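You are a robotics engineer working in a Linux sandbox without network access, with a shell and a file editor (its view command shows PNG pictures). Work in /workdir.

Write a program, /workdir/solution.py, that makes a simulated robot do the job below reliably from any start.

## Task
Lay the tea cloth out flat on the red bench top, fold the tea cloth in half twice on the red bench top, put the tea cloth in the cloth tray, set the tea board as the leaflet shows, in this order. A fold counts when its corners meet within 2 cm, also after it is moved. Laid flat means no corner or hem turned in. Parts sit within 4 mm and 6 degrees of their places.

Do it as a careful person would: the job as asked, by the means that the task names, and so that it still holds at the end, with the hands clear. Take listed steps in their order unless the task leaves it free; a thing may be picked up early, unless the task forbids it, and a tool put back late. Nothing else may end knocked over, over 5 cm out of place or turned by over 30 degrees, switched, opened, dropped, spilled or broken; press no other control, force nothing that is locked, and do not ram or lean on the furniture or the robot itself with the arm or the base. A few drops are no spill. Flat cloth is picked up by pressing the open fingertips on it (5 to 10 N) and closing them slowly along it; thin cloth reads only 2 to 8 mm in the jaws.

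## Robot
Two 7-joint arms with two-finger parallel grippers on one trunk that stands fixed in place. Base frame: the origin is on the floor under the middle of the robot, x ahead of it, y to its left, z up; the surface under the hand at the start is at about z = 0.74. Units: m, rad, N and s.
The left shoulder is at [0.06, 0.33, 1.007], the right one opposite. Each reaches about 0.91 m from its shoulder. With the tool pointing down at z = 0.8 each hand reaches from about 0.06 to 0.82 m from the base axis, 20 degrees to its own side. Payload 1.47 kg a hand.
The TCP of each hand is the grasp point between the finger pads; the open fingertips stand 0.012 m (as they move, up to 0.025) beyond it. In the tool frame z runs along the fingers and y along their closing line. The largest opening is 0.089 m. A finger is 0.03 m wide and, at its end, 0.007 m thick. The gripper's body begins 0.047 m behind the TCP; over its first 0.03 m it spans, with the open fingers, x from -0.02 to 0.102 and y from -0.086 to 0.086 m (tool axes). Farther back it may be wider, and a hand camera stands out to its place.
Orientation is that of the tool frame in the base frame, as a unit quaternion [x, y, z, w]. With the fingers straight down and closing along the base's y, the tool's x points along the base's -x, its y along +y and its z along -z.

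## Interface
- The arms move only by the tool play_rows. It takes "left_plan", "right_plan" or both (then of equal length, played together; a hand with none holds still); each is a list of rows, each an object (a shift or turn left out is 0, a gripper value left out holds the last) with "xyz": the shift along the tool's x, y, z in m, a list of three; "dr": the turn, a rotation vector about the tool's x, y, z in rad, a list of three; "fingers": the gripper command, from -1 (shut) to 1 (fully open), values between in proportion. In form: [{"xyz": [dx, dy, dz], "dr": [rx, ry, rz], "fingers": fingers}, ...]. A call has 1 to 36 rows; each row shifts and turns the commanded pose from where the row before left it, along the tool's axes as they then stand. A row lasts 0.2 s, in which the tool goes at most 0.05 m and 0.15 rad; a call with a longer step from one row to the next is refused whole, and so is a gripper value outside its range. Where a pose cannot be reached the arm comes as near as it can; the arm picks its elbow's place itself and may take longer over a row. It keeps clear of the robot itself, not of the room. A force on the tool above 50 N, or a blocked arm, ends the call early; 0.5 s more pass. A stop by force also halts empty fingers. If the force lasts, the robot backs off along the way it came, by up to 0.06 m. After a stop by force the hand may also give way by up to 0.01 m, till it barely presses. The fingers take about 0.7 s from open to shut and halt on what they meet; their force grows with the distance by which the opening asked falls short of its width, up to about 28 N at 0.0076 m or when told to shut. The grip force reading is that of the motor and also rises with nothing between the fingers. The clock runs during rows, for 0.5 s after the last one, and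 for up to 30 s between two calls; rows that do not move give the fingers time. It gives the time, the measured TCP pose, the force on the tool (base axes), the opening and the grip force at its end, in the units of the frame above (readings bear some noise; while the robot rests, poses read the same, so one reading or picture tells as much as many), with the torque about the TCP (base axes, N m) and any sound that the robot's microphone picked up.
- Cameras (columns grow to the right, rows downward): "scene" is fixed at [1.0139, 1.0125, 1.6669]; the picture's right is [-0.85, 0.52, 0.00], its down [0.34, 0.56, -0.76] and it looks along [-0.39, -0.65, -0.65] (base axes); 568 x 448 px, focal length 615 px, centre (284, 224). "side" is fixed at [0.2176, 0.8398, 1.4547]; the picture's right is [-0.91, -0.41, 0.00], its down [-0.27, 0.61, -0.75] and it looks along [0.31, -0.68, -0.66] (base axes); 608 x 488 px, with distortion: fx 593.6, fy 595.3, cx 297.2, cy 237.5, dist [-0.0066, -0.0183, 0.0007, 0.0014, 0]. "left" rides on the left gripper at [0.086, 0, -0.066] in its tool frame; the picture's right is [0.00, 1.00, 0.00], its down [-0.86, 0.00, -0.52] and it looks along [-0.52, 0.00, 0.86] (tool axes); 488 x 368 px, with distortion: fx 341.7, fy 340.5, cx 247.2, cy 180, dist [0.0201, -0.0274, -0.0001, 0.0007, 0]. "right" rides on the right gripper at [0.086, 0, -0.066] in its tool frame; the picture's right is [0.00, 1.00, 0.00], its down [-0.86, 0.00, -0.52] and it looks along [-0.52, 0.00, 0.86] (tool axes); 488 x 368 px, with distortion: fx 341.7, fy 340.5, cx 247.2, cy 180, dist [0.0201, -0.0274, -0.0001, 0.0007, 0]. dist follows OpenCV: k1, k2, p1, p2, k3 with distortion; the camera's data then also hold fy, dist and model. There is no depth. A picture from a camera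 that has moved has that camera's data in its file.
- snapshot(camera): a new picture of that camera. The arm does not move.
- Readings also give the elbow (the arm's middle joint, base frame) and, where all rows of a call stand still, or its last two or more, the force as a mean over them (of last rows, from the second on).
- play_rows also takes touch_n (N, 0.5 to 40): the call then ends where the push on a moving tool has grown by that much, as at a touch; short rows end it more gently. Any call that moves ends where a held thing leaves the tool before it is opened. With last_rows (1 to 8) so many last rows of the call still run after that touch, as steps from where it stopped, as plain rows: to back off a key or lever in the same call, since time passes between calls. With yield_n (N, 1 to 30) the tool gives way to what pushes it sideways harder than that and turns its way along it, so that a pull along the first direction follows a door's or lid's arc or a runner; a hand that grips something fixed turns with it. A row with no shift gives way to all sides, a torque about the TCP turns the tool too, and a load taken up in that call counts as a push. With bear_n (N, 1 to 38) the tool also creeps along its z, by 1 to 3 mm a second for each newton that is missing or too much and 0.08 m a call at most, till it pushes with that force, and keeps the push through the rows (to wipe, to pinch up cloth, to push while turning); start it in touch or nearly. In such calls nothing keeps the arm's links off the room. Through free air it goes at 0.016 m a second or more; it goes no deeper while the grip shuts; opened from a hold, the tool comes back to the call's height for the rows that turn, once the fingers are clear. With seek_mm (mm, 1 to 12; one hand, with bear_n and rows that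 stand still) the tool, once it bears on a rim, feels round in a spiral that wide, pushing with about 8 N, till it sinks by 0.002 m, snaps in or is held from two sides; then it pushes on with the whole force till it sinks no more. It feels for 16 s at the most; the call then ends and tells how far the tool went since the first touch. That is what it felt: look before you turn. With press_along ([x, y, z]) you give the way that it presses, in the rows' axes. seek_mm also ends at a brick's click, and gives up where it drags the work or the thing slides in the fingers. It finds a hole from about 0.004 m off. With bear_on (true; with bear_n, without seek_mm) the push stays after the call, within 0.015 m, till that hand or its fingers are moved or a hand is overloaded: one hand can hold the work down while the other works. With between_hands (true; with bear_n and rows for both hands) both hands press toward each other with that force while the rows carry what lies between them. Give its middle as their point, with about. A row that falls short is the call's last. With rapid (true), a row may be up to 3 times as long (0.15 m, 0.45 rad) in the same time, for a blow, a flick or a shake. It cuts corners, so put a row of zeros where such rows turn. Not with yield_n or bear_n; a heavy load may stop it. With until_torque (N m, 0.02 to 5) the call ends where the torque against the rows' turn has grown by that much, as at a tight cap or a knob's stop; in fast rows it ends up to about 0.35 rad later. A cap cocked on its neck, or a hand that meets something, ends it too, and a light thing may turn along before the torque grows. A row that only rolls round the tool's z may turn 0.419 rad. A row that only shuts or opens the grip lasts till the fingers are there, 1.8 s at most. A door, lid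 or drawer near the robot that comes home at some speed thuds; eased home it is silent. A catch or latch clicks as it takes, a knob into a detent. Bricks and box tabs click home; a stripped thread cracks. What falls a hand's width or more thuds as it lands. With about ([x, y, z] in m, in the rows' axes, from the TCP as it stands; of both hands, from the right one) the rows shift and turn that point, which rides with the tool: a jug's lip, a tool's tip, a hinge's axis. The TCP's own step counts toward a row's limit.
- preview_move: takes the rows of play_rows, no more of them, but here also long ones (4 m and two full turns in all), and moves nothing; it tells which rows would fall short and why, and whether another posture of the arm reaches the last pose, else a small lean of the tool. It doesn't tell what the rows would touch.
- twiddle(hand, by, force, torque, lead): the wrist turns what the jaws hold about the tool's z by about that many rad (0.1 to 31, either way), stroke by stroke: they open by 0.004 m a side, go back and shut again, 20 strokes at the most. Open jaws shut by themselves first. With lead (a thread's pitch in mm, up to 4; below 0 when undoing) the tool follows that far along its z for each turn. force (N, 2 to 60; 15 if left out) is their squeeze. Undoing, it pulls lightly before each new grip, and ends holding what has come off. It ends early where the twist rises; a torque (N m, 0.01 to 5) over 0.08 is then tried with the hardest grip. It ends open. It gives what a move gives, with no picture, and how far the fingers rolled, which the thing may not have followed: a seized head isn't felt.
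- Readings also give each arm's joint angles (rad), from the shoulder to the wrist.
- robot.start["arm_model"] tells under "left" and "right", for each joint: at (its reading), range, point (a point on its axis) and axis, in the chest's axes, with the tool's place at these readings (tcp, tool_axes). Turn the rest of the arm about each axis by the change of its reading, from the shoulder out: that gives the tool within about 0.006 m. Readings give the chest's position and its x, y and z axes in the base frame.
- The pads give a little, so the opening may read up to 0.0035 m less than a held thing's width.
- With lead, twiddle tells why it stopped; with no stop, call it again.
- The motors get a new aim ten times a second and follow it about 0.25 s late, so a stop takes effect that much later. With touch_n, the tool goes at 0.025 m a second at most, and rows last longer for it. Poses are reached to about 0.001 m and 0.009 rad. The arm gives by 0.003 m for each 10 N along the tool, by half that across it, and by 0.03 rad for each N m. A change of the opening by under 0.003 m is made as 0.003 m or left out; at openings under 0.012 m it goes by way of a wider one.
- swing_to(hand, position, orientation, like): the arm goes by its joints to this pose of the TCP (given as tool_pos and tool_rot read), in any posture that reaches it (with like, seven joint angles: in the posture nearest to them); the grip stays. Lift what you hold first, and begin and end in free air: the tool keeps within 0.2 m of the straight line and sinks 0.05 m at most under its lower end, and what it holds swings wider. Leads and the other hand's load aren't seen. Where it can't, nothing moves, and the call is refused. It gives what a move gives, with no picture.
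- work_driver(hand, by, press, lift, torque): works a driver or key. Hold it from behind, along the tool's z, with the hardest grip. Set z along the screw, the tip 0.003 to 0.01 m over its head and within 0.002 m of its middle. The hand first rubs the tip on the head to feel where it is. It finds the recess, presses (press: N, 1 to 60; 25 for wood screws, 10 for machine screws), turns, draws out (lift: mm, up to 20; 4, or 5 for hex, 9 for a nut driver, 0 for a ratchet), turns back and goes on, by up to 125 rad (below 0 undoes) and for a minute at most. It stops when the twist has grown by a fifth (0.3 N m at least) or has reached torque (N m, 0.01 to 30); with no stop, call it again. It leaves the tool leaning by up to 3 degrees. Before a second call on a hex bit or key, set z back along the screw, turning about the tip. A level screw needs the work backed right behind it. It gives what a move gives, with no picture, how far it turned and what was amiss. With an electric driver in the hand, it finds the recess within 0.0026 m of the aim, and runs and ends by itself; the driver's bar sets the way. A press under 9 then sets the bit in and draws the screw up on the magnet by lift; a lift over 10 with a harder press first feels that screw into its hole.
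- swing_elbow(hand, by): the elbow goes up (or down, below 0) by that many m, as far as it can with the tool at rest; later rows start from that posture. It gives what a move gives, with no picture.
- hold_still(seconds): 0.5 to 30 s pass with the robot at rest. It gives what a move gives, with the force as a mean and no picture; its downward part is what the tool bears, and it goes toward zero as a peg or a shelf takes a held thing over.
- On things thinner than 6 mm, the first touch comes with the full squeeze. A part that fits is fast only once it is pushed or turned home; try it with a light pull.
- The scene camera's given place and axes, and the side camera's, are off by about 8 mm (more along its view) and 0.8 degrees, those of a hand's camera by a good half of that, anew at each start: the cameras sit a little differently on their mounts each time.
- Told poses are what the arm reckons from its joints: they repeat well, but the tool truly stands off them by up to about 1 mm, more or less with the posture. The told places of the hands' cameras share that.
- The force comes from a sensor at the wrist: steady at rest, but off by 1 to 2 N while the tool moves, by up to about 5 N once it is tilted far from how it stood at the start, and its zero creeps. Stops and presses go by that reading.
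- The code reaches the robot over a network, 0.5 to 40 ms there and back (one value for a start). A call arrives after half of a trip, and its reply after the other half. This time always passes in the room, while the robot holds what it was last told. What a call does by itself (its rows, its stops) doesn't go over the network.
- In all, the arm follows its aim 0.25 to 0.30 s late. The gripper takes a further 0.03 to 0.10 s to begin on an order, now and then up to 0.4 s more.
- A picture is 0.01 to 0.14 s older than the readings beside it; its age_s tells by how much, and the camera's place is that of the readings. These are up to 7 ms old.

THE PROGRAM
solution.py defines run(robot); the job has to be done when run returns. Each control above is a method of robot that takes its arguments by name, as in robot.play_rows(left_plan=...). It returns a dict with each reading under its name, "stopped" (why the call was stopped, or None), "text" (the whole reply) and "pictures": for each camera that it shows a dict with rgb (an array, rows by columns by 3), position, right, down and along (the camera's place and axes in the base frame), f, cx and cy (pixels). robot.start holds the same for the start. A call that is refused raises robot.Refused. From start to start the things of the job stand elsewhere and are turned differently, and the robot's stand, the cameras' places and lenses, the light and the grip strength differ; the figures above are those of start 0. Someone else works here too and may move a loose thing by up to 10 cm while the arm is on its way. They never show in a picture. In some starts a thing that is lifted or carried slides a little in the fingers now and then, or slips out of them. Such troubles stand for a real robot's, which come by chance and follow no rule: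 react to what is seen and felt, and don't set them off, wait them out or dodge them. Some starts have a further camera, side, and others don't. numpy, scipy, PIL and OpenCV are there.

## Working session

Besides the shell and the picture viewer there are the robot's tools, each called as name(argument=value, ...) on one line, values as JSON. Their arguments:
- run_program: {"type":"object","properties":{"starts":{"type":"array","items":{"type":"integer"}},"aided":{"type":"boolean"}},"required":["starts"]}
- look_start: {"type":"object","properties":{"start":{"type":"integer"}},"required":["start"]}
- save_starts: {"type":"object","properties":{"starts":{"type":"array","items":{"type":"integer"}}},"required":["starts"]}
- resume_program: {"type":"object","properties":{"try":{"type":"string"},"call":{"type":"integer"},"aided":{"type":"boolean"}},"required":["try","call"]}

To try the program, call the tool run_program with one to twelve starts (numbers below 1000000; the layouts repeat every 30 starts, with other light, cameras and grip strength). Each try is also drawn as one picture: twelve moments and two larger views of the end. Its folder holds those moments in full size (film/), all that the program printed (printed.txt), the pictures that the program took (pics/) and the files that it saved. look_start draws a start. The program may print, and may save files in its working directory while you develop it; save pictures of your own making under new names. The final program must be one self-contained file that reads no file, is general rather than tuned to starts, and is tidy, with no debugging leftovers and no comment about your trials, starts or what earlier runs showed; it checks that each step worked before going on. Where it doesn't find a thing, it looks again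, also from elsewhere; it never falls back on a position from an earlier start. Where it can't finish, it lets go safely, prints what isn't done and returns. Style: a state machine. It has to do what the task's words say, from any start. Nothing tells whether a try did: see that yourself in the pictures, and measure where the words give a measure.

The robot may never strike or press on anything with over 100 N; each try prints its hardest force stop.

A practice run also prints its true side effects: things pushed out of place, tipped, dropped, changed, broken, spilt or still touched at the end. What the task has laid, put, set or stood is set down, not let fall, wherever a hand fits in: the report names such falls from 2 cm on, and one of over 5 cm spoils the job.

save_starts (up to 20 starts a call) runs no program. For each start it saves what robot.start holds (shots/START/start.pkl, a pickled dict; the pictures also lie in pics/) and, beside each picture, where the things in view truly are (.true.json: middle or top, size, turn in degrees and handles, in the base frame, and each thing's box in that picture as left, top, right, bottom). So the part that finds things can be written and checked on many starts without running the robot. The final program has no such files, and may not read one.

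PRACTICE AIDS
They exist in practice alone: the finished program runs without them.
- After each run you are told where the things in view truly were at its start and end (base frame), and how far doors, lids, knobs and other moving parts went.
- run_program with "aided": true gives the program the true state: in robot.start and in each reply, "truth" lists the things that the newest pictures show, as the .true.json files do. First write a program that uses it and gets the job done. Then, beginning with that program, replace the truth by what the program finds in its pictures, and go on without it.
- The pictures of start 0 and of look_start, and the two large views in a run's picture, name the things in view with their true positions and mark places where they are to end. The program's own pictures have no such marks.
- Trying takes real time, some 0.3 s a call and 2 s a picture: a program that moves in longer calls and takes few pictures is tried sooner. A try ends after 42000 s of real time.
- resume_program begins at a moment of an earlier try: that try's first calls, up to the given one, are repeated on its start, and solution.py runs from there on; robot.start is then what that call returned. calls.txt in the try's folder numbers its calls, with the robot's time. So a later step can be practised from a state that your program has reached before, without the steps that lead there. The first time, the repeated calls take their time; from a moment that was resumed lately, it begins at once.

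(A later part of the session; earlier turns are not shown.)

View /workdir/view/a.png

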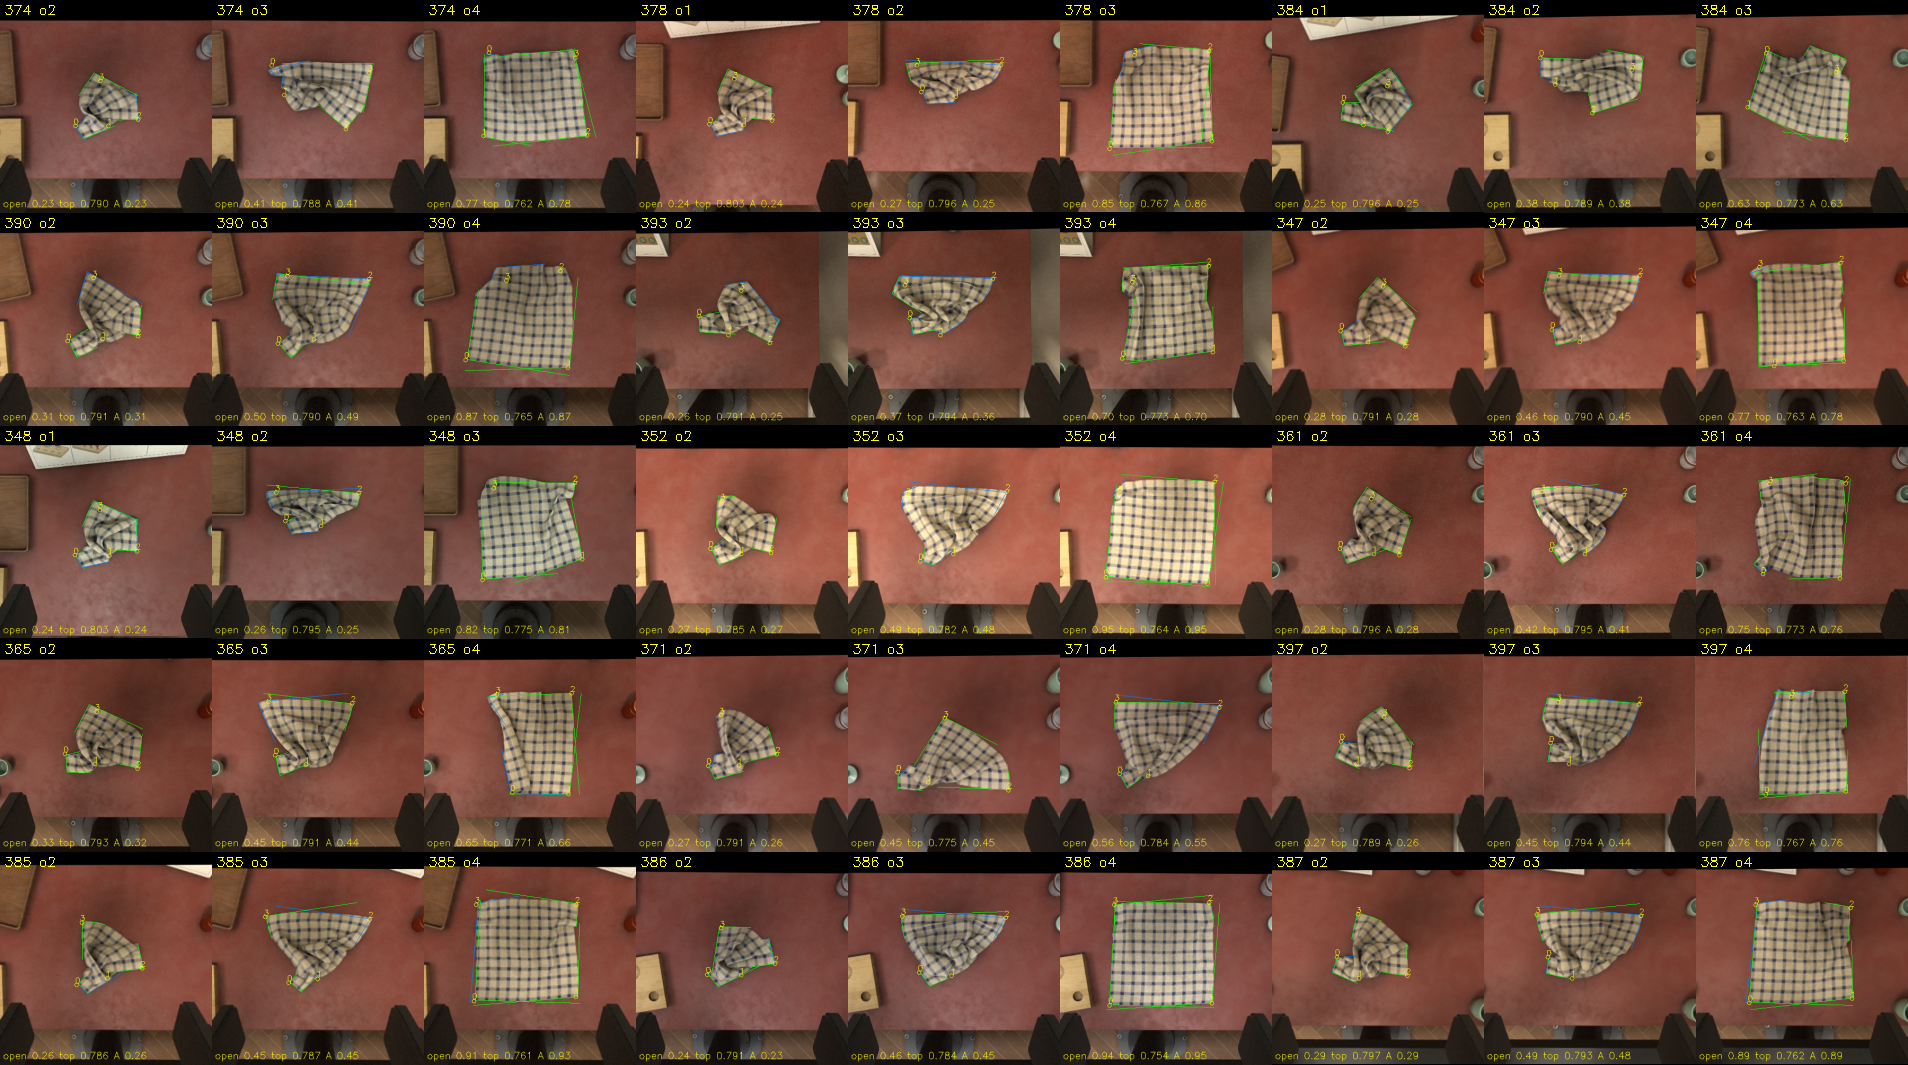

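```bash
cd /workdir; cat dev/mk.sh; wc dev/m_*.py; cat dev/m_cloth.py
```

```text
#!/bin/bash
cd /workdir/dev; cat head.py m_geo.py m_arm.py m_view.py m_bench.py m_parts.py m_cloth.py m_job.py x_dbg.py "$@" > ../solution.py; python3 -m py_compile ../solution.py && rm -rf ../__pycache__
python3 /workdir/dev/names.py
   139    774   7065 dev/m_arm.py
   360   2753  21969 dev/m_bench.py
   757   5478  43290 dev/m_cloth.py
   153    810   5750 dev/m_geo.py
   230   1062  10514 dev/m_job.py
   273   1900  15669 dev/m_parts.py
   101    622   5110 dev/m_view.py
  2013  13399 109367 total
CLOTH_SIDE = 0.295
CHECK = 0.0297
FIRST_STRIPES = np.array([0.003, 0.025])  # how far from a hem the first stripe of the check may lie
SHUT_TIP = tip_length(0.003)
PLEAT = 0.055
HEM_INSET = 0.014
BLUNT = 0.0105
TOW_RANGE = 0.085
SIDE_OPENING = 0.06
FLAP_TRACK = (  # in the second fold: how far the hand still has to go, its shift to the first fold, its height and its lean
    (0.18, 0, 0.05, 0.4), (0.13, 0, 0.05, 0.2), (0.06, 0, 0.042, 0.1), (0.015, 0.0015, 0.028, -0.1), (0, 0.0025, 0.018, -0.45))


def tips_at(hand, xy, height, yaw, lean=(0, 0)):
    """The pose with the shut fingertips at a height over a place of the bench."""
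    return pose_at(hand, above(xy, height), yaw, lean, beyond=SHUT_TIP)


def splay(hand, way):
    """The lean about a line along which both hands work that keeps each arm on its own side."""
    return -0.25 * SIDE[hand] * way[0] * across(way)


def level_lean(hand, xy, yaw, lean):
    """A lean together with what a far place needs, made about the closing line so that both fingertips stay level."""
    outward = tips_at(hand, xy, 0, yaw, lean)[4:] - lean
    return heading(yaw) * np.clip(heading(yaw) @ lean + outward @ outward / (outward @ heading(yaw) + 1e-9), -0.6, 0.6)


def outline_of(mask, grid):
    """The edge of a region, anticlockwise, as points 2 mm apart."""
    found = cv2.findContours(mask.astype(np.uint8), cv2.RETR_EXTERNAL, cv2.CHAIN_APPROX_NONE)[0]
    edge = max(found, key=len)[:, 0, ::-1].astype(float)
    edge = grid.low + grid.cell * ndimage.gaussian_filter1d(edge, 1.5, axis=0, mode="wrap")
    edge = np.vstack([edge, edge[:1]])
    run = np.r_[0, np.cumsum(norm(np.diff(edge, axis=0)))]
    even = np.arange(0, run[-1], 0.002)
    edge = np.c_[np.interp(even, run, edge[:, 0]), np.interp(even, run, edge[:, 1])]
    return edge if cv2.contourArea(edge.astype(np.float32), True) > 0 else edge[::-1]


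def fit_line(points):
    way = np.linalg.svd(points - points.mean(0), full_matrices=False)[2][0]
    return points.mean(0), way * np.sign(way @ (points[-1] - points[0]) + 1e-12)


def crossing(first, second):
    (p, e), (q, f) = first, second
    return p + e * np.linalg.solve(np.c_[e, -f], q - p)[0]


Hem = namedtuple("Hem", "way length")
Corner = namedtuple("Corner", "at hems skew index")
Lay = namedtuple("Lay", "grips trail bearing")  # the grips at a hem, which way along x the cloth is to trail, and which of its sides


def corners_of(edge):
    """The corners of an outline, with the straight edges that leave them."""
    ahead, behind = np.roll(edge, -9, 0) - edge, np.roll(edge, 9, 0) - edge
    bend = np.arctan2(ahead[:, 0] * behind[:, 1] - ahead[:, 1] * behind[:, 0], (ahead * behind).sum(1)) % (2 * PI)
    corners = []
    for i in np.flatnonzero((bend == ndimage.minimum_filter1d(bend, 15, mode="wrap")) & (bend < 2.3)):
        lines, hems = [], []
        for way in (1, -1):
            points = edge[(i + way * np.arange(160)) % len(edge)]
            count = 10
            while count < 159:
                sag = (points[3:count + 1] - points[3]) @ across(unit(points[count + 1] - points[3]))
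                if abs(sag).max() > 0.003 + 0.00005 * count:
                    break
                count += 1
            lines.append(fit_line(points[3:min(count, 36)]))
            hems.append(Hem(lines[-1][1], count * 0.002))
        angle = np.arccos(np.clip(hems[0].way @ hems[1].way, -1, 1))
        if 0.5 < angle < 2.3:
            tip = crossing(*lines)
            corners.append(Corner(tip if norm(tip - edge[i]) < 0.008 else edge[i], hems, abs(angle - PI / 2), i))
    return corners


def quad_of(edge):
    """The four corners that the straight sides of a roughly rectangular outline make."""
    box = cv2.boxPoints(cv2.minAreaRect((edge * 1000).astype(np.float32))) / 1000
    lines = []
    for p, q in zip(box, np.roll(box, -1, 0)):
        along, off = (edge - p) @ unit(q - p) / norm(q - p), abs((edge - p) @ across(unit(q - p)))
        points = edge[(along > 0.1) & (along < 0.9) & (off < 0.03)]
        lines.append(fit_line(points if len(points) >= 10 else np.array([p, q])))
    return np.array([crossing(lines[i - 1], lines[i]) for i in range(4)])


def cloth_cells(view, grid, level):
    image, shown = view.plan(grid, BENCH_Z + level, view.tints())
    mask = shown & (image[..., 0] > 0.3) & (image[..., 1] > -0.17) & (image[..., 2] > -0.9)
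    return ndimage.binary_opening(ndimage.binary_closing(mask, iterations=2))


def inward_of(edge, span):
    """The way into a region at each point of its outline."""
    ways = np.roll(edge, -span, 0) - np.roll(edge, span, 0)
    return ways[:, ::-1] * [-1, 1] / norm(ways)[:, None]


def beat_along(edge, light, grid):
    """For each point of an outline, how well the check repeats along it: well at a hem, badly at a fold on the bias."""
    rows = grid.sample(light, edge[:, None] + np.arange(0.004, 0.021, 0.004)[:, None] * inward_of(edge, 5)[:, None])
    rows -= ndimage.gaussian_filter1d(rows, 7, axis=0, mode="wrap")
    wave = rows.mean(1) * np.exp(2j * PI * 0.002 * np.arange(len(edge)) / CHECK)
    real, imaginary, power = ndimage.gaussian_filter1d([wave.real, wave.imag, (rows ** 2).mean(1)], 10, mode="wrap")
    return 2 * (real ** 2 + imaginary ** 2) / (power + 1e-9)


def stripes_from(edge, light, grid):
    """For each point of an outline, the strength and phase of the stripes that run beside it, as a complex number."""
    depths = np.arange(0.003, 0.003 + CHECK, 0.001)
    rows = grid.sample(light, edge[:, None] + depths[:, None] * inward_of(edge, 9)[:, None])
    rows = rows.mean(1, keepdims=True) - rows
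    return (rows * np.exp(2j * PI * depths / CHECK)).mean(1) / (rows.std(1) + 1e-9)


class Sight:
    """The cloth as it lies in a picture."""

    def __init__(self, view, grid, allowed, level):
        image, shown = view.plan(grid, BENCH_Z + level)
        mask = largest(ndimage.binary_fill_holes(cloth_cells(view, grid, level) & allowed))
        self.area = mask.sum() * grid.cell ** 2
        if self.area < 0.004:
            raise Trouble("the cloth is not in view")
        self.edge = outline_of(mask, grid)
        light = np.log(image[..., 0] + np.float32(10))
        self.beat, self.stripes = beat_along(self.edge, light, grid), stripes_from(self.edge, light, grid)
        self.centre = grid.points()[mask].mean(0)
        depth = ndimage.distance_transform_edt(mask)
        self.core = grid.points()[depth > 0.8 * depth.max()]
        self.inner = grid.points()[depth > min(0.028 / grid.cell, 0.8 * depth.max())]
        room = ndimage.distance_transform_edt(shown & allowed) * grid.cell
        self.corners = [c for c in corners_of(self.edge) if grid.sample(room, c.at) > 0.004]
        self.quad = quad_of(self.edge)
        self.sides = norm(self.quad - np.roll(self.quad, 1, 0))
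        self.middles = (self.quad + np.roll(self.quad, 1, 0)) / 2
        self.tips, self.cuts = map(np.array, zip(*[self.corner_near(i) for i in range(4)]))

    def corner_near(self, i):
        """Where the hems at a corner of the quad meet, and how far short of that the cloth ends."""
        corner = self.quad[i]
        out = unit(unit(corner - self.quad[i - 1]) + unit(corner - self.quad[i - 3]))
        at = np.argmax(self.edge @ out)
        lines = [fit_line(self.edge[(at + way * np.arange(14, 34)) % len(self.edge)]) for way in (1, -1)]
        if abs(lines[0][1] @ lines[1][1]) > 0.6:
            return corner, max((corner - self.edge[at]) @ out, 0.02)
        tip = crossing(*lines)
        return tip, max((tip - self.edge[at]) @ out, (corner - self.edge[at]) @ out - 0.003)

    def dent(self):
        """How far the outline falls back from the quad, away from its corners."""
        inward = np.array([(self.edge - p) @ across(unit(q - p)) for p, q in zip(self.quad, np.roll(self.quad, -1, 0))])
        return abs(inward).min(0)[norm(self.edge[:, None] - self.quad).min(1) > 0.02].max()

    def open_share(self):
        return self.area / CLOTH_SIDE ** 2

    def blunt_towards(self, way):
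        """How much more is missing at the corners on the side that a way points to than at the others."""
        return np.sign((self.quad - self.centre) @ way) @ np.clip(self.cuts - 0.007, 0, 0.03)

    def hem_fit(self, way):
        """How well the stripes fit a hem on the side that a way points to."""
        side = ((self.edge - self.centre) @ way > 0) & (abs((self.edge - self.centre) @ across(way)) < 0.09)
        return (self.stripes[side].mean() * np.exp(-2j * PI * FIRST_STRIPES / CHECK)).real.max()

    def short_towards(self, way):
        """How short the cloth is along a way, weighted by how likely it is turned under on that side."""
        doubt = np.clip(0.7 + 4 * (self.hem_fit(-way) - self.hem_fit(way)), -0.5, 1.3)
        return doubt * np.clip(CLOTH_SIDE - 0.012 - np.ptp(self.edge @ way), 0, 0.03)

    def corner_gap(self, bearing):
        """How far apart the corners of the folded cloth show in its outline, if its first fold faces about this way."""
        ways = self.middles - np.roll(self.middles, 2, 0)
        way = unit(ways[np.argmax(ways @ heading(bearing))])
        tips = [self.edge[np.argmax(self.edge @ (left * across(way) - back * way))] for left, back in ((1, 0.3), (0.3, 1))]
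        return norm(tips[0] - tips[1])

    def is_flat(self):
        return self.open_share() > 0.97 and self.sides.min() > 0.285 and self.cuts.max() < BLUNT and self.dent() < 0.008

    def is_stack(self):
        return 0.12 < self.sides.min() and self.sides.max() < 0.175 and self.dent() < 0.02

    def is_folded(self, bearing):
        return self.is_stack() and self.sides.max() < 0.168 and self.dent() < 0.012 and self.corner_gap(bearing) < 0.0195

    def stretches(self):
        """Stretches of the outline that may be hems, as their likelihood and indices, the likeliest first."""
        edge, count = self.edge, len(self.edge)
        ahead, behind = (np.roll(edge, -12, 0) - edge) @ [1, 1j], (edge - np.roll(edge, 12, 0)) @ [1, 1j]
        bend = np.angle(ahead / behind).clip(0, 1.5)
        total = np.r_[0, np.cumsum(np.tile(self.beat - 0.22, 3))] * 0.002
        first, steps = np.mgrid[:count, 60:152]
        last = (first + steps) % count
        scores = total[first + steps] - total[first] + norm(edge[last] - edge[first]) - 0.002 * steps + 0.02 * (bend[first] + bend[last])
        while scores.max() > 0.06:
            best = np.unravel_index(scores.argmax(), scores.shape)
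            yield scores[best], (first[best] + np.arange(steps[best] + 1)) % count
            scores[abs((first + steps / 2 - first[best] - steps[best] / 2 + count / 2) % count - count / 2) < 70] = 0

    def span_and_sag(self, path):
        """How far apart the ends of a stretch are, and how far its points lie inward of the line between them."""
        points = self.edge[path] - self.edge[path[0]]
        return norm(points[-1]), points @ across(unit(points[-1]))

    def whole_hems(self):
        """The hems that lie nearly straight, anticlockwise: each end's place and the way along the hem from there."""
        hems = []
        for score, path in self.stretches():
            span, sag = self.span_and_sag(path)
            if score > 0.085 and span > 0.235 and abs(sag).max() < 0.033:
                lines = [(self.edge[own[0]], *fit_line(self.edge[own[5:38]])) for own in (path, path[::-1])]
                hems.append([(middle + way * (way @ (end - middle)), way) for end, middle, way in lines])
        return hems

    def straight_sides(self):
        """The same for the sides of the quad, as far as the outline keeps to them."""
        hems = []
        for start, end in zip(self.quad, np.roll(self.quad, -1, 0)):
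            way = unit(end - start) * np.sign(across(end - start) @ (self.centre - start))
            runs = (self.edge[abs((self.edge - start) @ across(way)) < 0.009] - start) @ way
            if len(runs) and np.ptp(runs) > 0.21:
                ends = [self.edge[np.argmin(norm(self.edge - start - run * way))] for run in (runs.min() + 0.02, runs.max() - 0.02)]
                hems.append([(ends[0] - 0.02 * way, way), (ends[1] + 0.02 * way, -way)])
        return hems

    def slack_hems(self):
        """Pairs of spots on the cloth that a slack hem may join, the likelier ones first."""
        paths = [(1 + score, path) for score, path in self.stretches() if self.span_and_sag(path)[0] > 0.18]
        for p, q in permutations(self.corners, 2):
            path = (p.index + np.arange((q.index - p.index) % len(self.edge) + 1)) % len(self.edge)
            span, sag = self.span_and_sag(path)
            if len(path) < 165 and 0.11 < span < 0.25:
                straight = sum(min(hem.length, 0.1) for hem in p.hems + q.hems)
                paths.append((straight + 0.3 * self.beat[path].mean() - 0.2 * (p.skew + q.skew) - 3 * sag.max(), path))
        spots = self.edge + 0.018 * inward_of(self.edge, 9)
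        return [spots[path[[0, -1]]] for _, path in sorted(paths, key=lambda option: -option[0])]


def lay_track(length, drag):
    """How far a hand still has to go, and its height, as it lays down what hangs from it."""
    arc = [(1.0, 1.0, 1.0), (0.66, 0.79, 0.5), (0.24, 0.39, 0.3), (0.06, 0.16, 0.2)]
    return ([(length + drag + 0.025, length + 0.025)]
            + [(length * far + drag * share, length * high) for far, high, share in arc] + [(0, 0.01)])


def scrape_track(far):
    """The same for a cloth whose end is let down over an edge so far away, and then drawn back across it."""
    return [(far - run, high) for run, high in ((-0.025, 0.31), (-0.025, 0.235), (0.07, 0.185), (0.17, 0.09), (0.215, 0.04), (far - 0.01, 0.03), (far, 0.01))]


class Cloth:
    """Looks at the cloth, pinches it and lets it go."""

    def __init__(self, arms, bench):
        self.arms, self.bench = arms, bench
        self.inward = {}

    def look(self, hand, at, distance=0.5, level=0.002, within=None):
        grid = Grid(at - 0.3, at + 0.3, 0.0015)
        self.arms.move({hand: view_pose(above(at - [0.06 * distance, 0], 0), distance, PI, hand=hand)}, width=OPEN)
        view = self.arms.view(hand)
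        sight = Sight(view, grid, within.distance(grid.points()) < 0.04 if within else self.bench.open_cells(grid), level)
        dbg(show_sight, self, view, sight, grid)
        return sight

    def retire(self, hands):
        self.arms.shift(hands, [0, 0, 0.1])
        self.arms.park(hands)

    def lift_off(self, hands):
        """Takes hands off the cloth, slowly at first, and opens them in case it has caught between the fingers."""
< truncated lines 291-519 >
...robot, in the work place."""
        middle, turn = (left + right) / 2, wrap(PI / 2 - angle_of(left - right))
        end = self.bench.zone + [0.11 * np.sign(across(left - right) @ (body - middle)), 0]
        shares = np.linspace(0, 1, 7)
        spans = np.maximum(np.interp(shares, [0, 0.4, 1], [0, 0.24, 0.275]), norm(left - right))

        def way(hand, offset):
            poses = []
            for share, span in zip(shares, spans):
                inward = -SIDE[hand] * turned(unit(left - right), share * turn)
                spot, yaw = middle + share * (end - middle) - inward * span / 2, angle_of(inward) + offset
                lean = tips_at(hand, spot, 0, yaw, np.interp(span, [0.17, 0.26], [0.3, 0.01]) * inward)[4:]
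                poses.append(tips_at(hand, spot + 0.027 * lean, 0.003, yaw, lean))
            twists = np.unwrap([twist(hand, pose, pose[3]) for pose in poses])
            return (0.3 * abs(offset) + 10 * max(abs(twists).max() - 2.6, 0) + 5 * max(norm(poses[0][4:]) - 0.5, 0)
                    + 1000 * max(0.012 - self.bench.gaps(poses, 0.014).min(), 0)), np.array(poses)

        costs, ways = zip(*[min((way(hand, offset) for offset in np.linspace(-1.5, 1.5, 7)), key=lambda option: option[0]) for hand in HANDS])
        gap = min(arm_gap(dict(zip(HANDS, poses))) for poses in zip(*ways))
        return sum(costs) + 0.5 * abs(turn) + 300 * max(-gap, 0), dict(zip(HANDS, ways))

    def draw_hem(self, sight, skip):
        """Presses on both ends of a hem and draws it straight, skipping so many of the likelier ones. Returns whether it had room."""
        pairs = sight.slack_hems()[:4]
        pairs = dbg(pick_pairs, self, sight, pairs, skip)
        for pair in pairs[skip:] + pairs[:skip]:
            cost, ways = min((self.draw_ways(*ends, sight.centre) for ends in (pair, pair[::-1])), key=lambda option: option[0])
            dbg(log, "draw cost %.2f" % cost)
            if cost < 5:
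                self.drag(ways, 0.014)
                return True
        return False

    def grips_at(self, hem, trail):
        """How hard it is to pinch both ends of a hem and to square it to the robot, so that the cloth trails along x; and the grips."""
        ends = dict(zip(HANDS, hem[::trail]))
        turn = wrap(PI / 2 - angle_of(ends["left"][0] - ends["right"][0]))
        grips = {}
        for hand, (at, way) in ends.items():
            place = at + 0.007 * way + trail * SIDE[hand] * HEM_INSET * across(way)
            grips[hand] = place, way, self.grip_yaw(hand, place, way, turn)
        strain = self.strain({hand: place + PLEAT * way for hand, (place, way, _) in grips.items()}, {hand: grips[hand][2] for hand in HANDS}, True)
        return 0.5 * abs(turn) + strain + 9 * (abs(turn) > 2.2), grips

    def hem_grips(self, sight, trails=(1, -1), trailed=()):
        """The ways to lay the cloth anew by a hem that both hands can take. On a cloth that is nearly flat,
        those come first that let its faults trail over the bench's edge, and sides that have not trailed yet."""
        found, sides = [], sight.straight_sides() if sight.open_share() > 0.75 else []
        for hem in sides or sight.whole_hems():
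            inward, options = across(hem[0][1]), []
            for trail in trails:
                cost, grips = self.grips_at(hem, trail)
                if cost < 2.5 and sides:
                    tries = sum(heading(lay.bearing) @ inward > 0.7 and lay.trail <= trail for lay in trailed)
                    fault = sight.blunt_towards(inward) + min(sight.short_towards(inward), not tries)
                    options.append((cost + 2 * (trail > 0) + 2 * tries - 300 * fault, Lay(grips, trail, angle_of(inward))))
                elif cost < 2.5:
                    options.append((cost + 3 * len(found), Lay(grips, trail, angle_of(inward))))
            if options:
                found.append(min(options, key=lambda option: option[0]))
        dbg(log, "hems", [(round(c, 1), round(l.bearing, 1), l.trail) for c, l in found])
        return [lay for _, lay in sorted(found, key=lambda option: option[0])]

    def lay_anew(self, grips, trail):
        """Takes the cloth by both ends of a hem and lays it out again."""
        self.pinch(grips, PLEAT, splayed=True)
        self.lay_pair(trail)
        self.unpinch(HANDS)
        self.retire(HANDS)

    def turn_over(self, grips):
        """Takes the cloth by a hem and lays it on its other face. That hem stays folded over."""
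        arms = self.arms
        self.pinch(grips, PLEAT, splayed=True)
        self.lay_pair(1, press=False)
        arms.grip(HANDS, 0.03)
        arms.move({hand: [arms.pose(hand) + [x, 0, z, 0, 0, 0] for x, z in ((-0.01, -0.017), (-0.06, -0.02))] for hand in HANDS}, step=0.012, rapid=False)
        self.lift_off(HANDS)

    def pull_apart(self, tips, cuts):
        """Holds the cloth down near the blunter of two opposite corners and draws out the other one."""
        arms = self.arms
        insets = 0.035 + np.minimum(2 * np.maximum(cuts - 0.005, 0), 0.12)
        insets[np.argmin(cuts)] += 0.008
        options = []
        for order in ((0, 1), (1, 0)):
            ends = dict(zip(HANDS, order))
            outward = {hand: unit(tips[end] - tips[1 - end]) for hand, end in ends.items()}
            places = {hand: tips[end] - insets[end] * outward[hand] for hand, end in ends.items()}
            yaws = {hand: self.grip_yaw(hand, places[hand], outward[hand]) for hand in HANDS}
            options.append((self.strain(places, yaws) - outward["left"][1], ends, outward, places, yaws))
        _, ends, outward, places, yaws = min(options, key=lambda option: option[0])
        arms.move({hand: [tips_at(hand, places[hand], z, yaws[hand]) for z in (0.1, 0.025)] for hand in HANDS}, width=0)
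        for hand in HANDS:
            arms.shift([hand], [0, 0, -0.033], step=0.005, touch_n=2)
        drawer = next(hand for hand in HANDS if ends[hand] == np.argmin(cuts))
        pull = np.clip(0.426 - norm(tips[0] - tips[1]), 0.007, 0.06)
        count = int(pull / 0.006) + 1
        arms.nudge({hand: [np.zeros(3)] + [np.r_[outward[hand] * pull / count * (hand == drawer), 0]] * count for hand in HANDS}, bear_n=4)
        dbg(st, arms, "pulled %.3f" % pull)
        self.lift_off(HANDS)

    def smooth(self, sight):
        """Draws out both diagonals, the one with the blunter corner last."""
        for i in sorted((0, 1), key=lambda i: sight.cuts[i::2].max()):
            self.pull_apart(sight.tips[i::2], sight.cuts[i::2])


class Strip:
    """The once-folded cloth. Places on it are given from its right loose corner: along the hems, and back to the fold."""

    def __init__(self, corners):
        self.corners, self.along = corners, unit(corners[1] - corners[0])
        self.back = -across(self.along)

    def at(self, a, b):
        return self.corners[0] + a * self.along + b * self.back

    def holding(self, a, b, high, lean):
        """The pose in which the right hand keeps the short side square, with its fingers leaning along the hems."""
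        slanted = rotation(np.r_[0, 0, 0, angle_of(-self.back), -0.33 * self.back])
        return tips_at("right", self.at(a, b), high, *attitude(Rot.from_rotvec(np.r_[lean * self.back, 0]).as_matrix() @ slanted))


class Folder(Cloth):
    """Folds the flat cloth and puts it away."""

    def fold_first(self, sight):
        """Lifts the middle line at both hems and lays the halves down together, keeping hold of it.
        Returns where the loose corners should lie."""
        arms = self.arms
        ends = {hand: sight.middles[np.argmax(SIDE[hand] * sight.middles[:, 1])] for hand in HANDS}
        line = unit(ends["left"] - ends["right"])
        ends = {hand: ends[hand] - SIDE[hand] * 0.012 * line for hand in HANDS}
        way, todo = across(line), HANDS
        for aside in (0, 0.003, -0.003):
            self.pinch({hand: (ends[hand] + way * (aside - 0.0235), way, angle_of(-SIDE[hand] * line)) for hand in todo}, 0.04, 0, 0.01)
            todo = [hand for hand in todo if arms.width(hand) > 0.005]
            if not todo:
                break
            self.unpinch(todo, 0.04, 0)
        else:
            raise Trouble("the middle line does not come up cleanly")
        half = np.array([0, norm(ends["left"] - ends["right"]) / 2])
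        track = lay_track(0.137, np.clip(self.bench.fold[0] - 0.41, 0.03, 0.06))
        ways = {}
        for hand in HANDS:
            lay = [tips_at(hand, self.bench.fold + SIDE[hand] * half - [far, 0], max(high, 0.02), -SIDE[hand] * PI / 2,
                           [-0.8 * (1 - (high - 0.01) / track[0][1]), 0]) for far, high in track]
            ways[hand] = [tips_at(hand, arms.tip(hand), 0.19, arms.pose(hand)[3]), lay[0] + [0, 0, 0.03, 0, 0, 0], *lay]
        arms.move({hand: way[:3] for hand, way in ways.items()}, step=0.03)
        arms.wait(0.5)
        arms.move({hand: way[3:] for hand, way in ways.items()}, step=0.02)
        return self.bench.fold + np.array([[-0.129, -CLOTH_SIDE / 2], [-0.129, CLOTH_SIDE / 2]])

    def loose_corners(self, expected):
        """The loose corners at the right and the left end of the once-folded cloth."""
        corners = self.look("left", expected.mean(0) + [0.04, 0], 0.42).corners
        found = np.array([min([corner.at for corner in corners] + [place + 1], key=lambda at: norm(at - place)) for place in expected])
        dbg(log, "loose", found, "off", (found - expected) * 1000)
        if norm(found - expected).max() > 0.04:
            raise Trouble("the first fold is not clean")
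        return found

    def take_side(self, corners):
        """The left hand raises the fold, so that the right can take the short side by its faces."""
        arms = self.arms
        self.slip_off("left", 0.016, tips_at("left", arms.tip("left") + [0.02, 0, 0], 0.12, -PI / 2))
        strip = Strip(self.loose_corners(corners))
        along, back, at = strip.along, strip.back, strip.at

        def ridge(a, b, high, lean=0.4):
            return tips_at("left", at(a, b), high, angle_of(-along), -0.5 * along - lean * back)

        def side(a, high=0.026):
            return pose_at("right", above(at(a, 0.077), high), angle_of(-back) + 1.2, 1.1 * along, tip_length(SIDE_OPENING))

        arms.move({"left": ridge(0.117, 0.135, 0.14)}, width=0.045)
        arms.move({"right": tips_at("right", at(0.024, 0.107), 0.06, angle_of(along), -0.5 * back), "left": ridge(0.117, 0.135, 0.1)}, step=0.02)
        arms.move({"left": ridge(0.085, 0.11, 0.025)}, step=0.015)
        arms.grip(["left"], 0)
        dbg(st, arms, "ridge", ["left"])
        if not self.holds("left"):
            raise Trouble("the fold was missed")
        self.slip_off("right", 0.016, tips_at("right", at(-0.05, 0.13), 0.13, angle_of(along) + 0.3, 0.3 * along - 0.2 * back), side(-0.04, 0.1))
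        arms.move({"left": ridge(0.091, 0.09, 0.068)}, step=0.015)
        for depth in (0.036, 0.045):
            arms.move({"right": side(-0.035, 0.04)}, width=SIDE_OPENING)
            dbg(side_shot, arms, "right", "raised")
            arms.move({"right": [side(-0.015), side(depth)]}, step=0.01)
            dbg(side_shot, arms, "right", "in")
            arms.grip(["right"], 0)
            dbg(st, arms, "side", ["right"])
            dbg(side_shot, arms, "right", "shut")
            if 0.0018 < arms.width("right") < 0.005:
                break
            arms.grip(["right"], SIDE_OPENING)
            arms.move({"right": side(-0.015)}, step=0.01, rapid=False)
        else:
            raise Trouble("the short side was not taken whole")
        arms.move({"right": strip.holding(depth - 0.005, 0.055, 0.026, 0.7), "left": ridge(0.077, 0.122, 0.018, 0.6)}, step=0.01)
        self.slip_off("left", 0.02, ridge(0.177, 0.14, 0.15, 0))
        arms.shift(["right"], np.r_[-0.015 * along, 0], step=0.01)
        return strip.corners

    def fold_second(self, corners):
        """Turns over the short side that the right hand holds. Returns the middle of the folded cloth."""
        arms, strip = self.arms, Strip(self.loose_corners(corners))
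        chord, length = strip.back @ (arms.tip("right")[:2] - strip.corners[0]), norm(strip.corners[1] - strip.corners[0])
        dbg(log, "chord %.3f tip to far end %.3f length %.3f" % (chord, norm(arms.tip("right")[:2] - strip.corners[1] - chord * strip.back), length))
        dbg(side_shot, arms, "right", "flat")
        arms.park(["left"])
        end = length - 0.042
        arms.move({"right": [strip.holding(end - to_go, chord + b, high, lean) for to_go, b, high, lean in FLAP_TRACK]}, step=0.02)
        dbg(scene_spread, arms, "held")
        self.slip_off("right", 0.02, tips_at("right", strip.at(end + 0.04, chord + 0.02), 0.11, angle_of(-strip.back)))
        self.retire(["right"])
        return strip.at(0.75 * length, CLOTH_SIDE / 4)

    def squeeze_edge(self, edge, way, yaw):
        """Takes all layers at an edge, with one finger on them and the other on the bench. Returns how far in it holds."""
        arms = self.arms
        for depth in (0.043, 0.05, 0.038):
            width = depth + 0.008
            middle = edge + way * (depth - width / 2)
            arms.move({"left": [pose_at("left", above(middle, z), yaw, 0.1 * way, tip_length(width)) for z in (0.08, 0.035)]}, width=width)
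            arms.shift(["left"], [0, 0, BENCH_Z - 0.008 - arms.tip("left")[2]], step=0.005, touch_n=3)
            self.inward["left"] = rotation(arms.pose("left")).T @ np.r_[way, 0]
            self.slide_jaws(["left"], np.r_[np.arange(width, 0.0125, -0.004), 0], 1, 7)
            dbg(st, arms, "shut", ["left"])
            arms.shift(["left"], [0, 0, 0.015], step=0.0075)
            dbg(st, arms, "edge", ["left"])
            if 0.0028 < arms.width("left") < 0.011:
                return depth
            self.unpinch(["left"], width, 1, 0.004)
        raise Trouble("the grip does not hold all layers")

    def stow(self, edge, places, yaws):
        """Takes the folded cloth by the edge of its first fold and draws it over the bench and the tray's rim."""
        arms = self.arms
        ways = np.c_[np.cos(yaws), np.sin(yaws)]
        arms.move({"left": tips_at("left", edge, 0.14, yaws[0] + PI / 2)})
        depth = self.squeeze_edge(edge, -ways[0], yaws[0] + PI / 2)
        spots = places + ((arms.tip("left")[:2] - places[0]) @ ways[0]) * ways
        to_go = np.r_[np.cumsum(norm(np.diff(spots, axis=0))[::-1])[::-1], 0]
        heights = np.interp(to_go, [0, 0.03, 0.08, 0.2, 0.28], [0.016, 0.04, 0.06, 0.06, 0.02])
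        leans = np.interp(heights, [0.016, 0.06], [-0.1, 0.6])[:, None] * ways
        poses = [tips_at("left", *stage) for stage in zip(spots, heights, yaws + PI / 2, leans)]
        arms.move({"left": poses[1:]}, step=0.02)
        dbg(st, arms, "in tray", ["left"])
        self.unpinch(["left"], depth + 0.004, 1, 0.009)
```

```bash
cd /workdir; cat dev/m_job.py
```

```text
class Job:
    """The state machine. Each state is a method that returns the name of the next one."""

    STEPS = ("lay the cloth flat", "fold the cloth twice", "put the cloth in the tray", "set the tea board")
    STATES = {  # how often a state may be entered, and the state that follows if it goes wrong
        "wake": (3, "wake"), "clear": (30, "survey"), "survey": (20, "survey"), "shift_heap": (4, "survey"),
        "judge": (250, "survey"), "slide_heap": (30, "judge"), "draw_hem": (40, "judge"), "lay_anew": (40, "judge"),
        "tow": (70, "judge"), "smooth": (50, "judge"), "turn_over": (12, "judge"), "shake_out": (16, "judge"),
        "fold": (7, "judge"), "stow": (9, "survey"), "judge_tray": (10, "survey"), "set_board": (50, "survey")}
    MEANS = {  # from how large a share of the cloth on which means are tried in turn, while none gets it further
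        0.8: "smooth tow" + " lay_anew smooth smooth" * 3 + " tow turn_over" + " lay_anew smooth smooth" * 3,
        0.6: "tow lay_anew tow tow lay_anew draw_hem lay_anew",
        0.0: "lay_anew draw_hem lay_anew draw_hem lay_anew draw_hem lay_anew"}

    def __init__(self, robot):
        self.arms = Arms(robot)
        self.bench = Bench(self.arms)
        self.parts = Parts(self.arms, self.bench)
        self.spreader = Spreader(self.arms, self.bench)
        self.folder = Folder(self.arms, self.bench)
        self.done, self.tries = 0, Counter()
        self.cloth_at = self.sight = None
        self.start_afresh(0.0)

    def start_afresh(self, share):
        """Forgets which means were tried, as the cloth lies in a new way."""
        self.best_share, self.lately, self.towed = share, Counter(), []
        if share < 0.6:
            self.trailed = []

    def work(self):
        state = "wake"
        state = dbg(restore, self, state)
        while state:
            dbg(enter, self, state)
            most, fallback = self.STATES[state]
            self.tries[state] += 1
            self.lately[state] += 1
            if self.tries[state] > most:
                break
            try:
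                state = getattr(self, state)()
            except (Trouble, ValueError, IndexError) as trouble:
                print("%s: %s" % (state, trouble))
                dbg(trouble_log, self, trouble)
                self.let_go()
                state = fallback
        self.let_go()
        if self.done < len(self.STEPS):
            print("Not done: " + ", ".join(self.STEPS[self.done:]))

    def let_go(self):
        """Frees both hands and takes them to their places of rest."""
        for _ in range(3):
            try:
                if self.bench.zone is not None:
                    self.spreader.let_go()
                self.arms.park(HANDS)
                return
            except Trouble as trouble:
                dbg(log, "TROUBLE in let_go", trouble)
                print("letting go: %s" % trouble)
                self.arms.untangle()

    def wake(self):
        for hand in HANDS:
            self.arms.swing(hand, HOME[hand])
        self.bench.survey()
        self.bench.calibrate()
        self.bench.choose_zone()
        dbg(log, "zone", self.bench.zone, "near", self.bench.near, "far", self.bench.far, "parts", len(self.bench.loose))
        return "clear"

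    def survey(self):
        self.bench.survey()
        return "set_board" if self.done >= 3 else "clear"

    def clear(self):
        """Moves one part out of the way of the cloth."""
        bench, folded = self.bench, self.done == 2

        def cost(places):
            hindrance = bench.hindrance(places, folded, 0.012)
            return (norm(places - part.at) + 0.4 * (reach("left", places) > 0.68) + 9 * (bench.tray.distance(places) < 0.1)
                    + np.where(hindrance < bench.hindrance(part.at, folded) - 0.5, 10 * hindrance, np.inf))

        blocking = sorted((part for part in bench.loose if bench.hindrance(part.at, folded) > folded), key=lambda part: bench.hindrance(part.at, folded))
        for part in blocking:
            if self.parts.move_aside(part, cost):
                return "clear"
        for hand in HANDS:
            self.parts.retire(hand)
        self.cloth_at = bench.heap_middle()
        if self.cloth_at is None:
            return "judge_tray"
        bench.clutter &= ~bench.heap
        hidden = len(bench.loose) < len(SEATS) and not self.tries["judge"] and not self.tries["shift_heap"]
        stuck = not folded and self.tries["shift_heap"] < 3 and any(bench.off_zone(part.at) < -0.04 for part in blocking)
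        return "shift_heap" if hidden or stuck else "judge"

    def shift_heap(self):
        """Takes the cloth off parts that it hides or hems in."""
        sight = self.spreader.look("left", self.cloth_at, 0.45)
        self.arms.park(["left"])
        self.spreader.shift_heap(sight)
        return "survey"

    def judge(self):
        """Looks how the cloth lies, and picks the means to get it flat."""
        sight = self.sight = self.spreader.look("left", self.cloth_at, 0.53)
        self.arms.park(["left"])
        self.cloth_at, share = sight.centre, sight.open_share()
        if sight.is_stack():
            return "stow" if self.done == 2 else "shake_out"
        if not self.best_share - 0.2 < share < self.best_share + 0.03:
            self.start_afresh(share)
        if norm(sight.centre - self.bench.zone) > TOW_RANGE + 0.02 and self.lately["slide_heap"] < 2:
            return "slide_heap"
        self.done = int(sight.is_flat())
        if self.done:
            return "fold" if share > 0.99 or self.lately["smooth"] > 1 else "smooth"
        sharp = share > 0.8 and sight.cuts.max() < BLUNT and self.lately["smooth"] < 2
        barred = {"smooth": sight.cuts.max() > 0.07, "tow": sharp,
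                  "lay_anew": not self.spreader.hem_grips(sight), "turn_over": not self.spreader.hem_grips(sight, [-1])}
        due = Counter()
        for state in next(means for least, means in self.MEANS.items() if share > least).split():
            due[state] += 1
            if self.lately[state] < due[state] and not barred.get(state):
                return state
        return "shake_out"

    def slide_heap(self):
        if self.spreader.slide_heap(self.sight):
            self.cloth_at = self.bench.zone
        return "judge"

    def draw_hem(self):
        if self.spreader.draw_hem(self.sight, self.lately["draw_hem"] - 1):
            self.cloth_at = self.bench.zone
        return "judge"

    def tow(self):
        way = self.spreader.tow(self.sight, self.towed)
        if way is not None:
            self.towed.append(way)
            self.cloth_at = self.bench.zone
        return "judge"

    def shake_out(self):
        """Lifts the cloth by one spot, each time by another, and lays it down loosely for a new beginning."""
        self.start_afresh(0.0)
        self.done, self.cloth_at = 0, self.sight.centre
        hand = self.spreader.take_up(self.sight, 2.4 * self.tries["shake_out"])
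        self.cloth_at = self.bench.zone
        self.spreader.put_down(hand, self.bench.zone, 0.17)
        return "judge"

    def lay_anew(self):
        self.cloth_at = self.bench.zone
        options = self.spreader.hem_grips(self.sight, trailed=self.trailed)
        lay = options[0 if self.sight.open_share() > 0.75 else (self.lately["lay_anew"] - 1) % len(options)]
        self.trailed = self.trailed[-4:] + [lay]
        self.spreader.lay_anew(lay.grips, lay.trail)
        turn = np.arccos(lay.trail) - lay.bearing
        self.trailed = [old._replace(bearing=old.bearing + turn) for old in self.trailed]
        return "judge"

    def turn_over(self):
        self.cloth_at, self.trailed = self.bench.zone, []
        self.spreader.turn_over(self.spreader.hem_grips(self.sight, [-1])[0].grips)
        return "judge"

    def smooth(self):
        self.spreader.smooth(self.sight)
        return "judge"

    def fold(self):
        self.start_afresh(0.0)
        self.cloth_at = self.folder.fold_second(self.folder.take_side(self.folder.fold_first(self.sight)))
        sight = self.folder.look("left", self.cloth_at, 0.35, 0.008)
        dbg(log, "notch %.3f" % sight.corner_gap(0))
        if not sight.is_folded(0):
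            raise Trouble("the folds are not clean")
        self.done = 2
        return "stow"

    def stow(self):
        """Draws the folded cloth into the tray, unless a part has to be moved out of its way first."""
        bench = self.bench
        bench.find_tray()
        sight = self.folder.look("left", self.cloth_at, 0.35, 0.008)
        self.cloth_at = sight.centre
        if not sight.is_stack():
            raise Trouble("the folds are not clean")
        tail, edge = sight.middles[np.argsort(sight.middles[:, 0])[[0, -1]]]
        bench.track = bench.tow_track(tail, angle_of(edge - tail), 10)
        if self.lately["stow"] == 1 and any(bench.off_track(part.at) < -0.02 for part in bench.loose):
            self.arms.park(["left"])
            return "survey"
        self.folder.stow(edge, *bench.track)
        return "judge_tray"

    def judge_tray(self):
        """Looks whether the cloth lies in the tray with its corners together; if not, it is taken out again."""
        self.bench.find_tray()
        tray = self.bench.tray
        sight = self.sight = self.folder.look("left", tray.centre, 0.35, 0.013, tray)
        self.arms.park(["left"])
        dbg(log, "notch %.3f" % sight.corner_gap(self.bench.track[1][-1]))
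        if self.done < 2:
            return "shake_out"
        self.done = 3 if sight.is_folded(self.bench.track[1][-1]) and tray.distance(sight.edge).max() < 0.008 else 0
        return "survey"

    def set_board(self):
        """Checks the board, and brings the next part of the leaflet nearer to it or sets it."""
        bench = self.bench
        view = self.parts.review_board()
        seat = next((seat for seat in SEATS if seat not in bench.seated), None)
        if seat is None:
            self.done = 4
            return None
        bench.loose = [part for part in bench.loose if not part.base]
        bench.loose += self.parts.strays(view, seat)
        parts = sorted((part for part in bench.loose if part.kind is seat.kind), key=lambda part: (-part.base, norm(part.at - bench.board.centre)))
        if not parts:
            raise Trouble("the %s is not in view" % seat.kind.name)
        if not self.parts.bring_near(parts[0], seat):
            self.parts.seat(parts[0], seat)
        return "set_board"
```

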